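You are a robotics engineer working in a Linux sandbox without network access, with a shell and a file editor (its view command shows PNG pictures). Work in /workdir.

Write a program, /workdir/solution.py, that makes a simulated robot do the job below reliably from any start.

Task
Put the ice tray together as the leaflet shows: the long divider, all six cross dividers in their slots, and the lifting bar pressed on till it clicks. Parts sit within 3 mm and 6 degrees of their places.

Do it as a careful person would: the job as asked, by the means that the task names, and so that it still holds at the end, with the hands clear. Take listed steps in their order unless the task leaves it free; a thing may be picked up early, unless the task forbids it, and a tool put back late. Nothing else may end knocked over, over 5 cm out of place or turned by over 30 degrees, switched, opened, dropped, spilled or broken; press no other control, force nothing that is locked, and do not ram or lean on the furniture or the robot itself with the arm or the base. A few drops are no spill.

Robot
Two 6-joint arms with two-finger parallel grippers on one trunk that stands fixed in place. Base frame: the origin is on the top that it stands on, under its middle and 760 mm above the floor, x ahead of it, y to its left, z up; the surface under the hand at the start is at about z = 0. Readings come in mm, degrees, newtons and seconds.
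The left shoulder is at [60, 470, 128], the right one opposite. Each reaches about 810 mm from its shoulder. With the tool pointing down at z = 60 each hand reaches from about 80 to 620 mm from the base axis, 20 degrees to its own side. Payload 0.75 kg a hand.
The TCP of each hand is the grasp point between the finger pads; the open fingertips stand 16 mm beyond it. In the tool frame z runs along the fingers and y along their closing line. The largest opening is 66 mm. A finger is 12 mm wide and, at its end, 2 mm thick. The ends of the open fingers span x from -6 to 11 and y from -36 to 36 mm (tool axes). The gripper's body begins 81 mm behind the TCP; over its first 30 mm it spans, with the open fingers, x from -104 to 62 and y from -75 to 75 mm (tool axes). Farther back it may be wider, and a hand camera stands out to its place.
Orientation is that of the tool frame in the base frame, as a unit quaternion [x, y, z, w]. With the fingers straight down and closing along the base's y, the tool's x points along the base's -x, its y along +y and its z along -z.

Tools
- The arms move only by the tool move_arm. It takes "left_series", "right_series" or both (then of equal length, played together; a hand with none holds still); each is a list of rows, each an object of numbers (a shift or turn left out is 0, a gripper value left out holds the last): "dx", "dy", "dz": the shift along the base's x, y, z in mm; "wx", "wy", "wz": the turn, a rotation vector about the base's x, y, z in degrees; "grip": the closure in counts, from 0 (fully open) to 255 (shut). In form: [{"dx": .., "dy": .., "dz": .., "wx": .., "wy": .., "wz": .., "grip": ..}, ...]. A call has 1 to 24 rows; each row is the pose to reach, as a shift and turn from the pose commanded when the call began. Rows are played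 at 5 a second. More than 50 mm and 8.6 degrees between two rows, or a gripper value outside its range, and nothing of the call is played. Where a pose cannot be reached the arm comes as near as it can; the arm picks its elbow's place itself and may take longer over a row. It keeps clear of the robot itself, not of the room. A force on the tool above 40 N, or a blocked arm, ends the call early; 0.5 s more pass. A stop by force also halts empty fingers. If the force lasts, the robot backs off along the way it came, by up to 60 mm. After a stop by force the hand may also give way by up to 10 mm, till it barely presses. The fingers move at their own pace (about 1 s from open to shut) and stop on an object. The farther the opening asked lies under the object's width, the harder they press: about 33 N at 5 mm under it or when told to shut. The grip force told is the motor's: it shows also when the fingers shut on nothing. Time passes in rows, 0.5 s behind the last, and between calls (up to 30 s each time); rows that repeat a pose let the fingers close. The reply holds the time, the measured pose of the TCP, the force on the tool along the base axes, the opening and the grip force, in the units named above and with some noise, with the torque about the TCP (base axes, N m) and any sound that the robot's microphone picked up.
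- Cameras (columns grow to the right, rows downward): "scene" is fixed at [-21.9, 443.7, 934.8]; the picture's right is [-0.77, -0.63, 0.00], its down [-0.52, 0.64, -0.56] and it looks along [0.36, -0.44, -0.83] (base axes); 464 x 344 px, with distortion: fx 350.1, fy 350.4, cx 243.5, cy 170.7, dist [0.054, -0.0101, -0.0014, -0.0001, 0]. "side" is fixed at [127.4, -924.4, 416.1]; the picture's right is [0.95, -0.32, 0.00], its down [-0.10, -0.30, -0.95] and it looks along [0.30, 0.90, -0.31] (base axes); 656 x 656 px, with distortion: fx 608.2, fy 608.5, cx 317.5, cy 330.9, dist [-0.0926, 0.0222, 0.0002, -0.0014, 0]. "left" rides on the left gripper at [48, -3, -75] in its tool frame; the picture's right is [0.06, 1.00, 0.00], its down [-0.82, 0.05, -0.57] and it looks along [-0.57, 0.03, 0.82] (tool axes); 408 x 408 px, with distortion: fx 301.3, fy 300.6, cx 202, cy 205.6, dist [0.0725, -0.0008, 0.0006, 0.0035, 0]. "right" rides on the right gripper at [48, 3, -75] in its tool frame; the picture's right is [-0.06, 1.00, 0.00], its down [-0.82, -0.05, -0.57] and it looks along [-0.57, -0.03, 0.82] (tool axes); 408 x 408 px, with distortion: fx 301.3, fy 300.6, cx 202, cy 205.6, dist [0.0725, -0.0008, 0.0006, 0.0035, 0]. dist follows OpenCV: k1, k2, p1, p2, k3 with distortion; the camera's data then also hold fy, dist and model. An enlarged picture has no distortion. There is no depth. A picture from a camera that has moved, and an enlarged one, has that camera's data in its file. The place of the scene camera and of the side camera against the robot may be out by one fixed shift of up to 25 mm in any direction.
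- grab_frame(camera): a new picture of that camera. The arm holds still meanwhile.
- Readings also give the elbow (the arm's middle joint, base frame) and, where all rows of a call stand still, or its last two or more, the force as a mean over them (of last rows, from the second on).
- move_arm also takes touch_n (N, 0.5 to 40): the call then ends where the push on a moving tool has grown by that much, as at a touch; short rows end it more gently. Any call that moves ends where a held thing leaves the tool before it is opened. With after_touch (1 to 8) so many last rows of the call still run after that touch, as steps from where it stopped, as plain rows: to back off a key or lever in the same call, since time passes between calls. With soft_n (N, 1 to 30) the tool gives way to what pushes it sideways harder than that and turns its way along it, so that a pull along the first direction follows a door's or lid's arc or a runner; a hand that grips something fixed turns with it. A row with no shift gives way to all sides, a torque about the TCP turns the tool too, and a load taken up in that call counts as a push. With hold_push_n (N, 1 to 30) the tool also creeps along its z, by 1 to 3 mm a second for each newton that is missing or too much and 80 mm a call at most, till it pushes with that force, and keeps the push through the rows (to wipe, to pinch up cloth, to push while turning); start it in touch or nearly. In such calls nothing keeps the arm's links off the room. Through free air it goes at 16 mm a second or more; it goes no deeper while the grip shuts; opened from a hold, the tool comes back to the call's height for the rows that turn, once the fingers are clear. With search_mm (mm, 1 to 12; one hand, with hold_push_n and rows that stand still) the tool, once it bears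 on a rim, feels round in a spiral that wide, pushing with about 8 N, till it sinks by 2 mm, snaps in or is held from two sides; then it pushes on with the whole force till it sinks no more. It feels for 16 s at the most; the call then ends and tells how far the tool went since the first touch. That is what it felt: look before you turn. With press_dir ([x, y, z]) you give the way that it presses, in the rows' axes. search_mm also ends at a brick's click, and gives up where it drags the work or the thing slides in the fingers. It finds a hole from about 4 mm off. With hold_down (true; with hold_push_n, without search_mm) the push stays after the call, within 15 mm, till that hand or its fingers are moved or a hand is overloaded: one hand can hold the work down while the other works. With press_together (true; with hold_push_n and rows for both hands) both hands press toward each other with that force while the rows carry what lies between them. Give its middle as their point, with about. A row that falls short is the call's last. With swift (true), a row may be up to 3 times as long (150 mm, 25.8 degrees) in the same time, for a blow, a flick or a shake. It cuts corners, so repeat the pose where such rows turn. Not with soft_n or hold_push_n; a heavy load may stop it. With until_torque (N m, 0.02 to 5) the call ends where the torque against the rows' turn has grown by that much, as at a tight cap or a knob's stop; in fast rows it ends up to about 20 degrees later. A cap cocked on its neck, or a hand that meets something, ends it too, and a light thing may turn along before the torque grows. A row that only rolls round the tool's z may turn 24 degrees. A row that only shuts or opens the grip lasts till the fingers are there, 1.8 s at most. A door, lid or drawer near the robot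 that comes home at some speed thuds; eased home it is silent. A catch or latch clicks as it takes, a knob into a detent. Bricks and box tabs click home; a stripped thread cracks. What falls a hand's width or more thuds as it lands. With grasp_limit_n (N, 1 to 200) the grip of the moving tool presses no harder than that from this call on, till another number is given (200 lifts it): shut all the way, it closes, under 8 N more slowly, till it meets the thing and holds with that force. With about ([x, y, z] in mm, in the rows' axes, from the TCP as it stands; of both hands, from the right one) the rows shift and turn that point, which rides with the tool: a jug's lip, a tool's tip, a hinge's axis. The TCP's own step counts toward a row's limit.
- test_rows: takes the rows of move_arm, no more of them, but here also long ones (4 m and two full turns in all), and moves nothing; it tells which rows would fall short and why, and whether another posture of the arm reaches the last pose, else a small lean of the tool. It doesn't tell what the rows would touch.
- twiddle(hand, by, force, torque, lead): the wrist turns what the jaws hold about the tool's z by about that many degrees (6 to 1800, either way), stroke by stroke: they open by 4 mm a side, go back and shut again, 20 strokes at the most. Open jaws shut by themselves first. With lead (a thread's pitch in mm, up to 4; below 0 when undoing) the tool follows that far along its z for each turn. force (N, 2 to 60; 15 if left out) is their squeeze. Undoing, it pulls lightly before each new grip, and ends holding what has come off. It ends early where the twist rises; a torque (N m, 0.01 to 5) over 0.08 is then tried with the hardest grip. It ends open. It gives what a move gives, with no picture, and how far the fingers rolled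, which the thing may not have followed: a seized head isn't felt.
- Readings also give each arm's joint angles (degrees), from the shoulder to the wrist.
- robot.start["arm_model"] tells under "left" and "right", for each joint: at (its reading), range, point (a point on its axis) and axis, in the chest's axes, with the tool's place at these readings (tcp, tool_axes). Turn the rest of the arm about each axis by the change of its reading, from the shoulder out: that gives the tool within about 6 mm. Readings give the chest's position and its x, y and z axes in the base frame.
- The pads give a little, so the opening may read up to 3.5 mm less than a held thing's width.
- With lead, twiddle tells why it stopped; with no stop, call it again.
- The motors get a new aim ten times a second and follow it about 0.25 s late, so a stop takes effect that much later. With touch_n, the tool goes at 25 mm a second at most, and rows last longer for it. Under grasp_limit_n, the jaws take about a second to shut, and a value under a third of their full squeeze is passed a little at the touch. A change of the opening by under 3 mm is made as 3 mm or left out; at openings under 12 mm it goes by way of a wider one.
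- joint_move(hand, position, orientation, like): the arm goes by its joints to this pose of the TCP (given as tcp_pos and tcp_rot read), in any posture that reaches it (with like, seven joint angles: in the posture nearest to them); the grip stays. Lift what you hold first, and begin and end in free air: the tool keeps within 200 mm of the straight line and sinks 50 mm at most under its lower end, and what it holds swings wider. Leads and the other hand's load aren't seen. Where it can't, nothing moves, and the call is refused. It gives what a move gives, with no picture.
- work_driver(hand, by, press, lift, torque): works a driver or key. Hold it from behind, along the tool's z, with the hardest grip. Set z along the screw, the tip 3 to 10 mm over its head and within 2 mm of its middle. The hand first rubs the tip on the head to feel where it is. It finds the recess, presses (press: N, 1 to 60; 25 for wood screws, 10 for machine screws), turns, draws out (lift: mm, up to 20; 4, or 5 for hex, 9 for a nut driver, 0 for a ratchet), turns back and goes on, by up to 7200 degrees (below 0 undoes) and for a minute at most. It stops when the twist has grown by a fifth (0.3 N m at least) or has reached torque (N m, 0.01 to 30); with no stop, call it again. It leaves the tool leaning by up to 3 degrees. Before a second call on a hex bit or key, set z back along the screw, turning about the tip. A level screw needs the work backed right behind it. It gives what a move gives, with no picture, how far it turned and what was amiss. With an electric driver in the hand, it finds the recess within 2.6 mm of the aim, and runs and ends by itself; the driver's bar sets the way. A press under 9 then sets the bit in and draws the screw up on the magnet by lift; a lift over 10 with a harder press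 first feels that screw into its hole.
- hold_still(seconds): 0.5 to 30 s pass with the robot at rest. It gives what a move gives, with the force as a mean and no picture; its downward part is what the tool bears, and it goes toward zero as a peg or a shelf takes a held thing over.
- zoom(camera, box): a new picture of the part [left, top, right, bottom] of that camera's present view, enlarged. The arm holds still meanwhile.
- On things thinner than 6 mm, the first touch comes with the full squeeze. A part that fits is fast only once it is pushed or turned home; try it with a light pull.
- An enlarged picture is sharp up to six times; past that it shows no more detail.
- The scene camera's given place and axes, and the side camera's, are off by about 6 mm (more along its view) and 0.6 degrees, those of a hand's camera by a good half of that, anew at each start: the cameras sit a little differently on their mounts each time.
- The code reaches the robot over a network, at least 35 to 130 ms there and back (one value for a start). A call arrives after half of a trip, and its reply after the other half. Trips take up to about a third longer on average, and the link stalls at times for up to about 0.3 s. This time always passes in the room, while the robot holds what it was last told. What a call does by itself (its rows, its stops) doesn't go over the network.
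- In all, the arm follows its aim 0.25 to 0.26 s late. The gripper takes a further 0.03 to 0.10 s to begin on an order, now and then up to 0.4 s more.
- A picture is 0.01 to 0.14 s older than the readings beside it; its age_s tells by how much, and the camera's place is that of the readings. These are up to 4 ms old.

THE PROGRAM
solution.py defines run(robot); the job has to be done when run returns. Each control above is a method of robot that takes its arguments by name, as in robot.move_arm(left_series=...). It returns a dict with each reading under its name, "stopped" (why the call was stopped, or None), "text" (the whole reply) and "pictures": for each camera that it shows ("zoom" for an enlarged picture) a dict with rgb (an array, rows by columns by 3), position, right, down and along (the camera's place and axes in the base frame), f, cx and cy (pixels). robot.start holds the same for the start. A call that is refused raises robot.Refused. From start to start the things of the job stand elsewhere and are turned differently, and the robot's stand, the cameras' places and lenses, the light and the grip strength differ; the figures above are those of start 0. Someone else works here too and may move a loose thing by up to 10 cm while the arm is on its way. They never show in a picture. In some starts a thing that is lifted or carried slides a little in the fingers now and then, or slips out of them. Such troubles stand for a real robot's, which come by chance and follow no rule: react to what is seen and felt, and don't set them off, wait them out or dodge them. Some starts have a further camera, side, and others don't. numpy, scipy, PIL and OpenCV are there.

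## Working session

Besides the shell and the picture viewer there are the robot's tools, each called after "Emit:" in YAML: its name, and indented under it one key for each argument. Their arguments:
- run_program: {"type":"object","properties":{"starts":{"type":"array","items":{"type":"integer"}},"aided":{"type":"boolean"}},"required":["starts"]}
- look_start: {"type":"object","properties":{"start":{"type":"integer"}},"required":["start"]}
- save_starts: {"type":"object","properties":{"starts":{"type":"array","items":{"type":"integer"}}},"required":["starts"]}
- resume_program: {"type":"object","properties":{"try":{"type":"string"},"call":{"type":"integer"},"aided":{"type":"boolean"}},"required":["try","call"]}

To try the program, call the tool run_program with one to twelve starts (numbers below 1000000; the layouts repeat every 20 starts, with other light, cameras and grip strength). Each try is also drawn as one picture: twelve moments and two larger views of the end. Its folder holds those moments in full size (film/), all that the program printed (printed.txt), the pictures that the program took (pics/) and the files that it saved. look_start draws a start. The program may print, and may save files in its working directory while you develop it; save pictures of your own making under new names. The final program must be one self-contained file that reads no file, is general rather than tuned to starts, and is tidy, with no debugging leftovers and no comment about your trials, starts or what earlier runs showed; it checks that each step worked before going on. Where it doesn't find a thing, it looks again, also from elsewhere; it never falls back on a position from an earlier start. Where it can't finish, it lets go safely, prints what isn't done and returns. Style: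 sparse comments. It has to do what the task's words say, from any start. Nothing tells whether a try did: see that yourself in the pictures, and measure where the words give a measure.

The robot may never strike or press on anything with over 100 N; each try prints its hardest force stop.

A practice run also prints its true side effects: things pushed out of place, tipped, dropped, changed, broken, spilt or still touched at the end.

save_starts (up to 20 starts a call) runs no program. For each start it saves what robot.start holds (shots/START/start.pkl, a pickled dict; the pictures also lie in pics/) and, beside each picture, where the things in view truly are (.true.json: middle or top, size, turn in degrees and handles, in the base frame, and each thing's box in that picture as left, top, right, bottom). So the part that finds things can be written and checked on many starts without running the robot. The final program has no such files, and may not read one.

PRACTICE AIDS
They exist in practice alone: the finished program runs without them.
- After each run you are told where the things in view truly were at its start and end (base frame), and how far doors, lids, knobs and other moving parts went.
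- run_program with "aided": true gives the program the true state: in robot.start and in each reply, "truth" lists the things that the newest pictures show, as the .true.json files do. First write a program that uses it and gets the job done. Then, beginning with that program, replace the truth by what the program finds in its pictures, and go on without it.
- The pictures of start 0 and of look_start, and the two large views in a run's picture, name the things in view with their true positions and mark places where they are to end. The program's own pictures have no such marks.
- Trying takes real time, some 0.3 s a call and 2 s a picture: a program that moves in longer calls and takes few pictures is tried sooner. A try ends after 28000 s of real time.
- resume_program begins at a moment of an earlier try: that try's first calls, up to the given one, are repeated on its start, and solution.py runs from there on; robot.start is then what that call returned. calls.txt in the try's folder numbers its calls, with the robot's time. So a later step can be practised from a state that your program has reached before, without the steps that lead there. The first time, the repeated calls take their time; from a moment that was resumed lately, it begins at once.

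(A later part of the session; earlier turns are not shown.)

View /tmp/m.png

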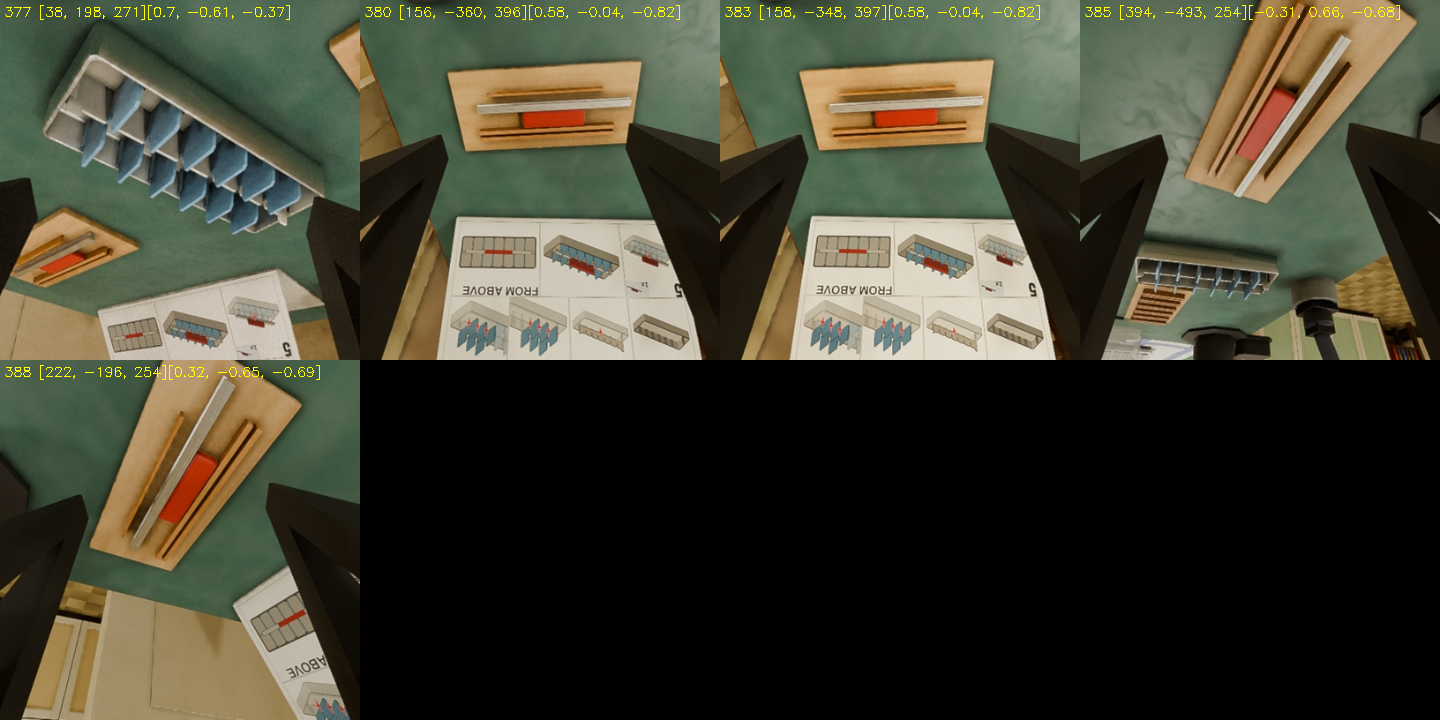

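Emit:
run_program:
  starts: [48210,731561,90372,605913,217484,384625,952746,146867,573908,829059]

```text
start 48210: the program ran to its end; ended at 666 s after 433 calls; force stops 0; side effects: none; picture: runs/057_start48210/film.png
truly, at the start (base frame, mm): ice tray middle [350.0, -46.0, 18.0], turned -25.0 degrees; long divider middle [333.0, -359.0, 31.0], turned -90.0 degrees; cross divider middle [296.0, 336.0, 34.0], turned 1.0 degrees; cross divider middle [297.0, 298.0, 34.0], turned 1.0 degrees; cross divider middle [297.0, 260.0, 34.0], turned 1.0 degrees; cross divider middle [298.0, 222.0, 34.0], turned 1.0 degrees; cross divider middle [299.0, 184.0, 34.0], turned 1.0 degrees; cross divider middle [299.0, 146.0, 34.0], turned 1.0 degrees; lifting bar middle [306.0, -348.0, 22.0], turned -89.0 degrees; divider rack middle [298.0, 241.0, 11.0], turned -89.0 degrees; coffee mill crank middle [650.0, -14.0, 237.0], turned to 0.0 degrees (shut 0.0, open 360.0); drying board middle [302.0, -359.0, 11.0], turned -90.0 degrees; ice tray leaflet middle [619.0, -335.0, 133.0], turned -95.0 degrees; nutcracker lever middle [667.0, 412.0, 200.0], turned to 100.0 degrees (shut 0.0, open 100.0)
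truly, at the end (base frame, mm): ice tray middle [345.0, -49.0, 18.0], turned -25.0 degrees; long divider middle [346.0, -49.0, 25.0], turned 155.0 degrees; cross divider middle [422.0, -85.0, 28.0], turned 65.0 degrees; cross divider middle [392.0, -71.0, 28.0], turned 65.0 degrees; cross divider middle [361.0, -56.0, 28.0], turned -115.0 degrees; cross divider middle [330.0, -41.0, 28.0], turned -116.0 degrees; cross divider middle [299.0, -27.0, 28.0], turned -115.0 degrees; cross divider middle [269.0, -12.0, 28.0], turned -115.0 degrees; lifting bar middle [346.0, -49.0, 50.0], turned -25.0 degrees; divider rack middle [298.0, 242.0, 11.0], turned -89.0 degrees; drying board middle [302.0, -359.0, 11.0], turned -90.0 degrees; ice tray leaflet middle [619.0, -335.0, 133.0], turned -95.0 degrees; coffee mill crank middle [650.0, -14.0, 237.0], turned to 0.0 degrees (shut 0.0, open 360.0)
truly, parts that move: coffee mill crank turns from 0 (shut) to 360 (open) degrees: 0 at the start, 0 to 0 on the way, 0 at the end; nutcracker lever turns from 0 (shut) to 100 (open) degrees: 100 at the start, 100 to 100 on the way, 100 at the end
The ice tray is assembled.

start 731561: the program ran to its end; ended at 875 s after 550 calls; force stops 0; side effects: none; picture: runs/057_start731561/film.png
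truly, at the start (base frame, mm): ice tray middle [270.0, -20.0, 18.0], turned -97.0 degrees; long divider middle [338.0, -310.0, 31.0], turned -90.0 degrees; cross divider middle [308.0, 355.0, 34.0], turned 0.0 degrees; cross divider middle [308.0, 317.0, 34.0], turned 0.0 degrees; cross divider middle [308.0, 279.0, 34.0], turned 0.0 degrees; cross divider middle [308.0, 241.0, 34.0], turned 0.0 degrees; cross divider middle [308.0, 203.0, 34.0], turned 0.0 degrees; cross divider middle [308.0, 165.0, 34.0], turned 0.0 degrees; lifting bar middle [232.0, -356.0, 11.0], turned 90.0 degrees; divider rack middle [308.0, 260.0, 11.0], turned -90.0 degrees; nutcracker lever middle [667.0, 412.0, 200.0], turned to 100.0 degrees (shut 0.0, open 100.0); crisper box middle [475.0, 556.0, 86.0], turned -90.0 degrees; drying board middle [308.0, -310.0, 11.0], turned -90.0 degrees; nutcracker middle [527.0, 412.0, 29.0], turned -90.0 degrees; coffee mill crank middle [650.0, -14.0, 237.0], turned to 0.0 degrees (shut 0.0, open 360.0)
truly, at the end (base frame, mm): ice tray middle [268.0, -18.0, 18.0], turned -97.0 degrees; long divider middle [268.0, -18.0, 25.0], turned -97.0 degrees; cross divider middle [279.0, 66.0, 28.0], turned 173.0 degrees; cross divider middle [275.0, 33.0, 28.0], turned 173.0 degrees; cross divider middle [270.0, -1.0, 28.0], turned -7.0 degrees; cross divider middle [266.0, -35.0, 28.0], turned -7.0 degrees; cross divider middle [261.0, -69.0, 28.0], turned -7.0 degrees; cross divider middle [257.0, -102.0, 28.0], turned -7.0 degrees; lifting bar middle [268.0, -18.0, 50.0], turned -97.0 degrees; divider rack middle [308.0, 257.0, 11.0], turned -90.0 degrees; drying board middle [305.0, -310.0, 11.0], turned -90.0 degrees
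truly, parts that move: nutcracker lever turns from 0 (shut) to 100 (open) degrees: 100 at the start, 100 to 100 on the way, 100 at the end; coffee mill crank turns from 0 (shut) to 360 (open) degrees: 0 at the start, 0 to 0 on the way, 0 at the end
Trying again: the right hand met something.
Trying again: the part slipped out of the right hand.
The ice tray is assembled.

start 90372: the program ran to its end; ended at 750 s after 491 calls; force stops 0; side effects: none; picture: runs/057_start90372/film.png
truly, at the start (base frame, mm): ice tray middle [320.0, -33.0, 18.0], turned 71.0 degrees; long divider middle [338.0, -310.0, 31.0], turned -90.0 degrees; cross divider middle [296.0, 356.0, 34.0], turned 2.0 degrees; cross divider middle [297.0, 318.0, 34.0], turned 2.0 degrees; cross divider middle [298.0, 280.0, 34.0], turned 2.0 degrees; cross divider middle [299.0, 242.0, 34.0], turned 2.0 degrees; cross divider middle [300.0, 204.0, 34.0], turned 2.0 degrees; cross divider middle [300.0, 166.0, 34.0], turned 2.0 degrees; lifting bar middle [250.0, -381.0, 16.0], turned -87.0 degrees; divider rack middle [298.0, 261.0, 11.0], turned -88.0 degrees; coffee mill crank middle [650.0, -14.0, 237.0], turned to 0.0 degrees (shut 0.0, open 360.0); drying board middle [308.0, -310.0, 11.0], turned -90.0 degrees; ice tray leaflet middle [623.0, -285.0, 133.0], turned -94.0 degrees; nutcracker lever middle [667.0, 412.0, 200.0], turned to 100.0 degrees (shut 0.0, open 100.0)
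truly, at the end (base frame, mm): ice tray middle [317.0, -27.0, 18.0], turned 72.0 degrees; long divider middle [317.0, -27.0, 25.0], turned -108.0 degrees; cross divider middle [344.0, 54.0, 28.0], turned 162.0 degrees; cross divider middle [333.0, 21.0, 28.0], turned 162.0 degrees; cross divider middle [322.0, -11.0, 28.0], turned 162.0 degrees; cross divider middle [312.0, -43.0, 28.0], turned -18.0 degrees; cross divider middle [301.0, -76.0, 28.0], turned -18.0 degrees; cross divider middle [291.0, -108.0, 28.0], turned -18.0 degrees; lifting bar middle [317.0, -27.0, 50.0], turned -108.0 degrees; drying board middle [307.0, -310.0, 11.0], turned -90.0 degrees; divider rack middle [297.0, 265.0, 11.0], turned -89.0 degrees; ice tray leaflet middle [623.0, -285.0, 133.0], turned -94.0 degrees; coffee mill crank middle [650.0, -14.0, 237.0], turned to 0.0 degrees (shut 0.0, open 360.0)
truly, parts that move: coffee mill crank turns from 0 (shut) to 360 (open) degrees: 0 at the start, 0 to 0 on the way, 0 at the end; nutcracker lever turns from 0 (shut) to 100 (open) degrees: 100 at the start, 100 to 100 on the way, 100 at the end
The ice tray is assembled.

start 605913: the program ran to its end; ended at 768 s after 500 calls; force stops 0; side effects: none; picture: runs/057_start605913/film.png
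truly, at the start (base frame, mm): ice tray middle [333.0, -20.0, 18.0], turned -11.0 degrees; long divider middle [338.0, -310.0, 31.0], turned -90.0 degrees; cross divider middle [308.0, 345.0, 34.0], turned 2.0 degrees; cross divider middle [309.0, 307.0, 34.0], turned 2.0 degrees; cross divider middle [310.0, 269.0, 34.0], turned 2.0 degrees; cross divider middle [311.0, 231.0, 34.0], turned 2.0 degrees; cross divider middle [312.0, 193.0, 34.0], turned 2.0 degrees; cross divider middle [313.0, 155.0, 34.0], turned 2.0 degrees; lifting bar middle [377.0, -364.0, 13.0], turned 90.0 degrees; divider rack middle [310.0, 250.0, 11.0], turned -88.0 degrees; drying board middle [308.0, -310.0, 11.0], turned -90.0 degrees; coffee mill crank middle [650.0, -14.0, 237.0], turned to 0.0 degrees (shut 0.0, open 360.0); nutcracker lever middle [667.0, 412.0, 200.0], turned to 100.0 degrees (shut 0.0, open 100.0); nutcracker middle [527.0, 412.0, 29.0], turned -90.0 degrees; crisper box middle [475.0, 556.0, 86.0], turned -90.0 degrees; ice tray leaflet middle [628.0, -355.0, 133.0], turned -84.0 degrees
truly, at the end (base frame, mm): ice tray middle [341.0, -22.0, 18.0], turned -11.0 degrees; long divider middle [341.0, -22.0, 25.0], turned -11.0 degrees; cross divider middle [425.0, -39.0, 28.0], turned 79.0 degrees; cross divider middle [391.0, -32.0, 28.0], turned 79.0 degrees; cross divider middle [358.0, -26.0, 28.0], turned -101.0 degrees; cross divider middle [325.0, -19.0, 28.0], turned -101.0 degrees; cross divider middle [291.0, -13.0, 28.0], turned -101.0 degrees; cross divider middle [258.0, -6.0, 28.0], turned -101.0 degrees; lifting bar middle [341.0, -22.0, 50.0], turned 169.0 degrees; divider rack middle [310.0, 250.0, 11.0], turned -88.0 degrees; drying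 board middle [309.0, -310.0, 11.0], turned -90.0 degrees
truly, parts that move: coffee mill crank turns from 0 (shut) to 360 (open) degrees: 0 at the start, 0 to 0 on the way, 0 at the end; nutcracker lever turns from 0 (shut) to 100 (open) degrees: 100 at the start, 100 to 100 on the way, 100 at the end
Trying again: the lifting bar is not where it was.
The ice tray is assembled.

start 217484: the program ran to its end; ended at 722 s after 463 calls; force stops 0; side effects: none; picture: runs/057_start217484/film.png
truly, at the start (base frame, mm): ice tray middle [331.0, -7.0, 18.0], turned -59.0 degrees; long divider middle [330.0, -294.0, 31.0], turned -89.0 degrees; cross divider middle [308.0, 355.0, 34.0], turned 0.0 degrees; cross divider middle [308.0, 317.0, 34.0], turned 0.0 degrees; cross divider middle [308.0, 279.0, 34.0], turned 0.0 degrees; cross divider middle [308.0, 241.0, 34.0], turned 0.0 degrees; cross divider middle [308.0, 203.0, 34.0], turned 0.0 degrees; cross divider middle [308.0, 165.0, 34.0], turned 0.0 degrees; lifting bar middle [270.0, -295.0, 34.0], turned -89.0 degrees; coffee mill crank middle [650.0, -14.0, 237.0], turned to 0.0 degrees (shut 0.0, open 360.0); divider rack middle [308.0, 260.0, 11.0], turned -90.0 degrees; drying board middle [300.0, -294.0, 11.0], turned -89.0 degrees; ice tray leaflet middle [634.0, -233.0, 133.0], turned -97.0 degrees
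truly, at the end (base frame, mm): ice tray middle [334.0, -7.0, 18.0], turned -57.0 degrees; long divider middle [334.0, -8.0, 25.0], turned -57.0 degrees; cross divider middle [288.0, 64.0, 28.0], turned 33.0 degrees; cross divider middle [306.0, 35.0, 28.0], turned 33.0 degrees; cross divider middle [325.0, 7.0, 28.0], turned -147.0 degrees; cross divider middle [343.0, -22.0, 28.0], turned -147.0 degrees; cross divider middle [362.0, -50.0, 28.0], turned -147.0 degrees; cross divider middle [380.0, -79.0, 28.0], turned -147.0 degrees; lifting bar middle [334.0, -8.0, 50.0], turned -57.0 degrees; drying board middle [300.0, -294.0, 11.0], turned -89.0 degrees; divider rack middle [308.0, 261.0, 11.0], turned -90.0 degrees; nutcracker lever middle [667.0, 412.0, 200.0], turned to 100.0 degrees (shut 0.0, open 100.0); nutcracker middle [527.0, 412.0, 29.0], turned -90.0 degrees; coffee mill crank middle [650.0, -14.0, 237.0], turned to 0.0 degrees (shut 0.0, open 360.0); ice tray leaflet middle [634.0, -233.0, 133.0], turned -97.0 degrees; crisper box middle [475.0, 556.0, 86.0], turned -90.0 degrees
truly, parts that move: coffee mill crank turns from 0 (shut) to 360 (open) degrees: 0 at the start, 0 to 0 on the way, 0 at the end; nutcracker lever turns from 0 (shut) to 100 (open) degrees: 100 at the start, 100 to 100 on the way, 100 at the end
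The ice tray is assembled.

start 384625: the program ran to its end; ended at 693 s after 430 calls; force stops 0; side effects: none; picture: runs/057_start384625/film.png
truly, at the start (base frame, mm): ice tray middle [339.0, -9.0, 18.0], turned -135.0 degrees; long divider middle [338.0, -310.0, 31.0], turned -90.0 degrees; cross divider middle [308.0, 355.0, 34.0], turned 0.0 degrees; cross divider middle [308.0, 317.0, 34.0], turned 0.0 degrees; cross divider middle [308.0, 279.0, 34.0], turned 0.0 degrees; cross divider middle [308.0, 241.0, 34.0], turned 0.0 degrees; cross divider middle [308.0, 203.0, 34.0], turned 0.0 degrees; cross divider middle [308.0, 165.0, 34.0], turned 0.0 degrees; lifting bar middle [278.0, -310.0, 34.0], turned -90.0 degrees; divider rack middle [308.0, 260.0, 11.0], turned -90.0 degrees; coffee mill crank middle [650.0, -14.0, 237.0], turned to 0.0 degrees (shut 0.0, open 360.0); drying board middle [308.0, -310.0, 11.0], turned -90.0 degrees; nutcracker lever middle [667.0, 412.0, 200.0], turned to 100.0 degrees (shut 0.0, open 100.0); nutcracker middle [527.0, 412.0, 29.0], turned -90.0 degrees; crisper box middle [475.0, 556.0, 86.0], turned -90.0 degrees; ice tray leaflet middle [631.0, -353.0, 133.0], turned -87.0 degrees
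truly, at the end (base frame, mm): ice tray middle [334.0, -14.0, 18.0], turned -134.0 degrees; long divider middle [334.0, -15.0, 25.0], turned -134.0 degrees; cross divider middle [393.0, 47.0, 28.0], turned 136.0 degrees; cross divider middle [369.0, 22.0, 28.0], turned 136.0 degrees; cross divider middle [346.0, -2.0, 28.0], turned -44.0 degrees; cross divider middle [322.0, -27.0, 28.0], turned -44.0 degrees; cross divider middle [299.0, -52.0, 28.0], turned -44.0 degrees; cross divider middle [275.0, -76.0, 28.0], turned -44.0 degrees; lifting bar middle [334.0, -15.0, 50.0], turned -134.0 degrees; divider rack middle [308.0, 260.0, 11.0], turned -90.0 degrees; drying board middle [308.0, -310.0, 11.0], turned -90.0 degrees; ice tray leaflet middle [631.0, -353.0, 133.0], turned -87.0 degrees; nutcracker middle [527.0, 412.0, 29.0], turned -90.0 degrees; nutcracker lever middle [667.0, 412.0, 200.0], turned to 100.0 degrees (shut 0.0, open 100.0); crisper box middle [475.0, 556.0, 86.0], turned -90.0 degrees; coffee mill crank middle [650.0, -14.0, 237.0], turned to 0.0 degrees (shut 0.0, open 360.0)
truly, parts that move: coffee mill crank turns from 0 (shut) to 360 (open) degrees: 0 at the start, 0 to 0 on the way, 0 at the end; nutcracker lever turns from 0 (shut) to 100 (open) degrees: 100 at the start, 100 to 100 on the way, 100 at the end
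The ice tray is assembled.

start 952746: the program ran to its end; ended at 708 s after 461 calls; force stops 0; side effects: none; picture: runs/057_start952746/film.png
truly, at the start (base frame, mm): ice tray middle [342.0, 77.0, 18.0], turned 161.0 degrees; long divider middle [338.0, -260.0, 31.0], turned -90.0 degrees; cross divider middle [308.0, 405.0, 34.0], turned 0.0 degrees; cross divider middle [308.0, 367.0, 34.0], turned 0.0 degrees; cross divider middle [308.0, 329.0, 34.0], turned 0.0 degrees; cross divider middle [308.0, 291.0, 34.0], turned 0.0 degrees; cross divider middle [308.0, 253.0, 34.0], turned 0.0 degrees; cross divider middle [308.0, 215.0, 34.0], turned 0.0 degrees; lifting bar middle [278.0, -260.0, 34.0], turned -90.0 degrees; drying board middle [308.0, -260.0, 11.0], turned -90.0 degrees; divider rack middle [308.0, 310.0, 11.0], turned -90.0 degrees; nutcracker lever middle [667.0, 462.0, 200.0], turned to 100.0 degrees (shut 0.0, open 100.0); crisper box middle [475.0, 606.0, 86.0], turned -90.0 degrees; nutcracker middle [527.0, 462.0, 29.0], turned -90.0 degrees; ice tray leaflet middle [656.0, -203.0, 133.0], turned -87.0 degrees
truly, at the end (base frame, mm): ice tray middle [347.0, 80.0, 18.0], turned 160.0 degrees; long divider middle [347.0, 79.0, 25.0], turned -20.0 degrees; cross divider middle [267.0, 108.0, 28.0], turned 70.0 degrees; cross divider middle [299.0, 96.0, 28.0], turned 70.0 degrees; cross divider middle [331.0, 85.0, 28.0], turned 70.0 degrees; cross divider middle [363.0, 74.0, 28.0], turned 70.0 degrees; cross divider middle [395.0, 62.0, 28.0], turned -110.0 degrees; cross divider middle [427.0, 51.0, 28.0], turned -110.0 degrees; lifting bar middle [347.0, 79.0, 50.0], turned -20.0 degrees;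 divider rack middle [308.0, 314.0, 11.0], turned -90.0 degrees; drying board middle [309.0, -260.0, 11.0], turned -90.0 degrees; ice tray leaflet middle [656.0, -203.0, 133.0], turned -87.0 degrees; coffee mill crank middle [650.0, 36.0, 237.0], turned to 0.0 degrees (shut 0.0, open 360.0); crisper box middle [475.0, 606.0, 86.0], turned -90.0 degrees; nutcracker middle [527.0, 462.0, 29.0], turned -90.0 degrees; nutcracker lever middle [667.0, 462.0, 200.0], turned to 100.0 degrees (shut 0.0, open 100.0)
truly, parts that move: nutcracker lever turns from 0 (shut) to 100 (open) degrees: 100 at the start, 100 to 100 on the way, 100 at the end; coffee mill crank turns from 0 (shut) to 360 (open) degrees: 0 at the start, 0 to 0 on the way, 0 at the end
The ice tray is assembled.

start 146867: the program ran to its end; ended at 722 s after 429 calls; force stops 0; side effects: none; picture: runs/057_start146867/film.png
truly, at the start (base frame, mm): ice tray middle [341.0, -30.0, 18.0], turned -37.0 degrees; long divider middle [330.0, -294.0, 31.0], turned -90.0 degrees; cross divider middle [283.0, 320.0, 34.0], turned 4.0 degrees; cross divider middle [286.0, 282.0, 34.0], turned 4.0 degrees; cross divider middle [289.0, 244.0, 34.0], turned 4.0 degrees; cross divider middle [292.0, 206.0, 34.0], turned 4.0 degrees; cross divider middle [295.0, 169.0, 34.0], turned 4.0 degrees; cross divider middle [298.0, 131.0, 34.0], turned 4.0 degrees; lifting bar middle [270.0, -294.0, 34.0], turned -90.0 degrees; divider rack middle [290.0, 225.0, 11.0], turned -86.0 degrees; coffee mill crank middle [650.0, -14.0, 237.0], turned to 0.0 degrees (shut 0.0, open 360.0); drying board middle [300.0, -294.0, 11.0], turned -90.0 degrees; nutcracker middle [527.0, 412.0, 29.0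], turned -90.0 degrees; nutcracker lever middle [667.0, 412.0, 200.0], turned to 100.0 degrees (shut 0.0, open 100.0); crisper box middle [475.0, 556.0, 86.0], turned -90.0 degrees; ice tray leaflet middle [634.0, -319.0, 133.0], turned -82.0 degrees
truly, at the end (base frame, mm): ice tray middle [349.0, -33.0, 18.0], turned -35.0 degrees; long divider middle [349.0, -33.0, 25.0], turned -35.0 degrees; cross divider middle [279.0, 16.0, 28.0], turned 55.0 degrees; cross divider middle [307.0, -4.0, 28.0], turned 55.0 degrees; cross divider middle [335.0, -23.0, 28.0], turned -125.0 degrees; cross divider middle [362.0, -43.0, 28.0], turned -125.0 degrees; cross divider middle [390.0, -63.0, 28.0], turned -125.0 degrees; cross divider middle [418.0, -82.0, 28.0], turned -125.0 degrees; lifting bar middle [349.0, -33.0, 50.0], turned -35.0 degrees; divider rack middle [290.0, 234.0, 11.0], turned -85.0 degrees; drying board middle [298.0, -294.0, 11.0], turned -90.0 degrees; ice tray leaflet middle [634.0, -319.0, 133.0], turned -82.0 degrees; coffee mill crank middle [650.0, -14.0, 237.0], turned to 0.0 degrees (shut 0.0, open 360.0); nutcracker middle [527.0, 412.0, 29.0], turned -90.0 degrees; nutcracker lever middle [667.0, 412.0, 200.0], turned to 100.0 degrees (shut 0.0, open 100.0); crisper box middle [475.0, 556.0, 86.0], turned -90.0 degrees
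truly, parts that move: coffee mill crank turns from 0 (shut) to 360 (open) degrees: 0 at the start, 0 to 0 on the way, 0 at the end; nutcracker lever turns from 0 (shut) to 100 (open) degrees: 100 at the start, 100 to 100 on the way, 100 at the end
The ice tray is assembled.

start 573908: the program ran to its end; ended at 670 s after 431 calls; force stops 0; side effects: none; picture: runs/057_start573908/film.png
truly, at the start (base frame, mm): ice tray middle [338.0, -49.0, 18.0], turned 149.0 degrees; long divider middle [330.0, -324.0, 31.0], turned -93.0 degrees; cross divider middle [302.0, 345.0, 34.0], turned 2.0 degrees; cross divider middle [303.0, 307.0, 34.0], turned 2.0 degrees; cross divider middle [305.0, 269.0, 34.0], turned 2.0 degrees; cross divider middle [307.0, 231.0, 34.0], turned 2.0 degrees; cross divider middle [308.0, 193.0, 34.0], turned 2.0 degrees; cross divider middle [310.0, 155.0, 34.0], turned 2.0 degrees; lifting bar middle [270.0, -320.0, 34.0], turned -93.0 degrees; coffee mill crank middle [650.0, -14.0, 237.0], turned to 0.0 degrees (shut 0.0, open 360.0); divider rack middle [306.0, 250.0, 11.0], turned -88.0 degrees; drying board middle [300.0, -322.0, 11.0], turned -93.0 degrees; ice tray leaflet middle [639.0, -283.0, 133.0], turned -96.0 degrees; nutcracker lever middle [667.0, 412.0, 200.0], turned to 100.0 degrees (shut 0.0, open 100.0)
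truly, at the end (base frame, mm): ice tray middle [341.0, -51.0, 18.0], turned 151.0 degrees; long divider middle [342.0, -51.0, 25.0], turned -29.0 degrees; cross divider middle [267.0, -10.0, 28.0], turned 61.0 degrees; cross divider middle [297.0, -26.0, 28.0], turned 61.0 degrees; cross divider middle [327.0, -43.0, 28.0], turned -119.0 degrees; cross divider middle [357.0, -60.0, 28.0], turned -119.0 degrees; cross divider middle [386.0, -76.0, 28.0], turned -119.0 degrees; cross divider middle [416.0, -93.0, 28.0], turned -119.0 degrees; lifting bar middle [342.0, -51.0, 50.0], turned -29.0 degrees; drying board middle [300.0, -322.0, 11.0], turned -93.0 degrees; divider rack middle [306.0, 251.0, 11.0], turned -87.0 degrees; ice tray leaflet middle [639.0, -283.0, 133.0], turned -96.0 degrees; coffee mill crank middle [650.0, -14.0, 237.0], turned to 0.0 degrees (shut 0.0, open 360.0); folded white t-shirt middle [271.0, -370.0, -174.0], turned -89.0 degrees
truly, parts that move: coffee mill crank turns from 0 (shut) to 360 (open) degrees: 0 at the start, 0 to 0 on the way, 0 at the end; nutcracker lever turns from 0 (shut) to 100 (open) degrees: 100 at the start, 100 to 100 on the way, 100 at the end
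The ice tray is assembled.

start 829059: the program ran to its end; ended at 808 s after 472 calls; force stops 0; side effects: none; picture: runs/057_start829059/film.png
truly, at the start (base frame, mm): ice tray middle [291.0, -47.0, 18.0], turned 17.0 degrees; long divider middle [288.0, -310.0, 31.0], turned -90.0 degrees; cross divider middle [236.0, 325.0, 34.0], turned 7.0 degrees; cross divider middle [241.0, 287.0, 34.0], turned 7.0 degrees; cross divider middle [245.0, 249.0, 34.0], turned 7.0 degrees; cross divider middle [250.0, 212.0, 34.0], turned 7.0 degrees; cross divider middle [254.0, 174.0, 34.0], turned 7.0 degrees; cross divider middle [259.0, 136.0, 34.0], turned 7.0 degrees; lifting bar middle [188.0, -371.0, 12.0], turned -90.0 degrees; nutcracker lever middle [617.0, 412.0, 200.0], turned to 100.0 degrees (shut 0.0, open 100.0); coffee mill crank middle [600.0, -14.0, 237.0], turned to 0.0 degrees (shut 0.0, open 360.0); divider rack middle [247.0, 230.0, 11.0], turned -83.0 degrees; nutcracker middle [477.0, 412.0, 29.0], turned -90.0 degrees; crisper box middle [493.0, 572.0, 86.0], turned -90.0 degrees; drying board middle [258.0, -310.0, 11.0], turned -90.0 degrees; ice tray leaflet middle [583.0, -310.0, 133.0], turned -82.0 degrees
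truly, at the end (base frame, mm): ice tray middle [286.0, -35.0, 18.0], turned 16.0 degrees; long divider middle [286.0, -35.0, 25.0], turned -164.0 degrees; cross divider middle [368.0, -11.0, 28.0], turned 106.0 degrees; cross divider middle [335.0, -21.0, 28.0], turned 106.0 degrees; cross divider middle [302.0, -30.0, 28.0], turned 106.0 degrees; cross divider middle [270.0, -40.0, 28.0], turned -74.0 degrees; cross divider middle [237.0, -49.0, 28.0], turned -74.0 degrees; cross divider middle [205.0, -59.0, 28.0], turned -74.0 degrees; lifting bar middle [286.0, -35.0, 50.0], turned -164.0 degrees; drying board middle [258.0, -310.0, 11.0], turned -90.0 degrees; divider rack middle [247.0, 230.0, 11.0], turned -83.0 degrees; ice tray leaflet middle [583.0, -310.0, 133.0], turned -82.0 degrees; folded blue t-shirt middle [216.0, -376.0, -195.0], turned -91.0 degrees
truly, parts that move: nutcracker lever turns from 0 (shut) to 100 (open) degrees: 100 at the start, 100 to 100 on the way, 100 at the end; coffee mill crank turns from 0 (shut) to 360 (open) degrees: 0 at the start, 0 to 0 on the way, 0 at the end
Trying again: the right hand did not get the grip it meant.
The ice tray is assembled.
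```

```bash
cd /workdir && cmp solution.py old/solution_final_d.py && echo same && python3 -m py_compile solution.py && wc -l solution.py && grep -nE "open\(|truth|pickle|\.save\(|imwrite" solution.py | head; echo ---; cat exp/ends.py; echo ---; ls -dt */ | head; ls -dt tries/* 2>/dev/null | head -12
```

```text
same
1917 solution.py
934:    def open(self, width):
1158:                    arm.open(66)
1292:            arm.open(66)
1405:        arm.open(24)
1420:        arm.open(24)
1494:            arm.open(0)
1526:        arm.open(wide if roomy else grasp.opening)
1533:        arm.open(grasp.opening)
1598:        arm.open(part.grasp.opening + 6)
1610:        giver.open(grasp.opening)
---
import numpy as np,sys
def check(text):
    for line in text.strip().splitlines():
        name,rest=line.split(':'); P=np.array([[float(v) for v in p.split(',')] for p in rest.split(';')])
        a=np.radians(P[0,2]); R=np.array([[np.cos(a),np.sin(a)],[-np.sin(a),np.cos(a)]])
        L=(P[1:,:2]-P[0,:2])@R.T; yaw=P[1:,2]-P[0,2]
        order=np.argsort(L[1:7,0]); L[1:7]=L[1:7][order]; L[1:7,0]-=(np.arange(6)-2.5)*34; yaw[1:7]-=90
        print(name,'worst offset %.1f mm, worst turn %.0f deg'%(np.linalg.norm(L,axis=1).max(),np.abs((yaw+90)%180-90).max()))
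check(sys.stdin.read())
---
__pycache__/
runs/
old/
exp/
src/
shots/
pics/
start0/
```

```bash
cd /workdir && ls -t runs | head -14; d=runs/$(ls -t runs | head -1); ls $d; for r in $(ls -t runs | head -10); do echo "== $r"; ls runs/$r | tr '\n' ' '; echo; tail -n 6 runs/$r/printed.txt; done
```

```text
057_start829059
057_start731561
057_start217484
057_start605913
057_start90372
057_start146867
057_start573908
057_start384625
057_start48210
057_start952746
056_start236
056_start231
056_start230
056_start234
calls.txt
film
film.png
pics
printed.txt
solution.py
== 057_start829059
calls.txt film film.png pics printed.txt solution.py 
Trying again: the right hand did not get the grip it meant.
The ice tray is assembled.
== 057_start731561
calls.txt film film.png pics printed.txt solution.py 
Trying again: the right hand met something.
Trying again: the part slipped out of the right hand.
The ice tray is assembled.
== 057_start217484
calls.txt film film.png pics printed.txt solution.py 
The ice tray is assembled.
== 057_start605913
calls.txt film film.png pics printed.txt solution.py 
Trying again: the lifting bar is not where it was.
The ice tray is assembled.
== 057_start90372
calls.txt film film.png pics printed.txt solution.py 
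The ice tray is assembled.
== 057_start146867
calls.txt film film.png pics printed.txt solution.py 
The ice tray is assembled.
== 057_start573908
calls.txt film film.png pics printed.txt solution.py 
The ice tray is assembled.
== 057_start384625
calls.txt film film.png pics printed.txt solution.py 
The ice tray is assembled.
== 057_start48210
calls.txt film film.png pics printed.txt solution.py 
The ice tray is assembled.
== 057_start952746
calls.txt film film.png pics printed.txt solution.py 
The ice tray is assembled.
```

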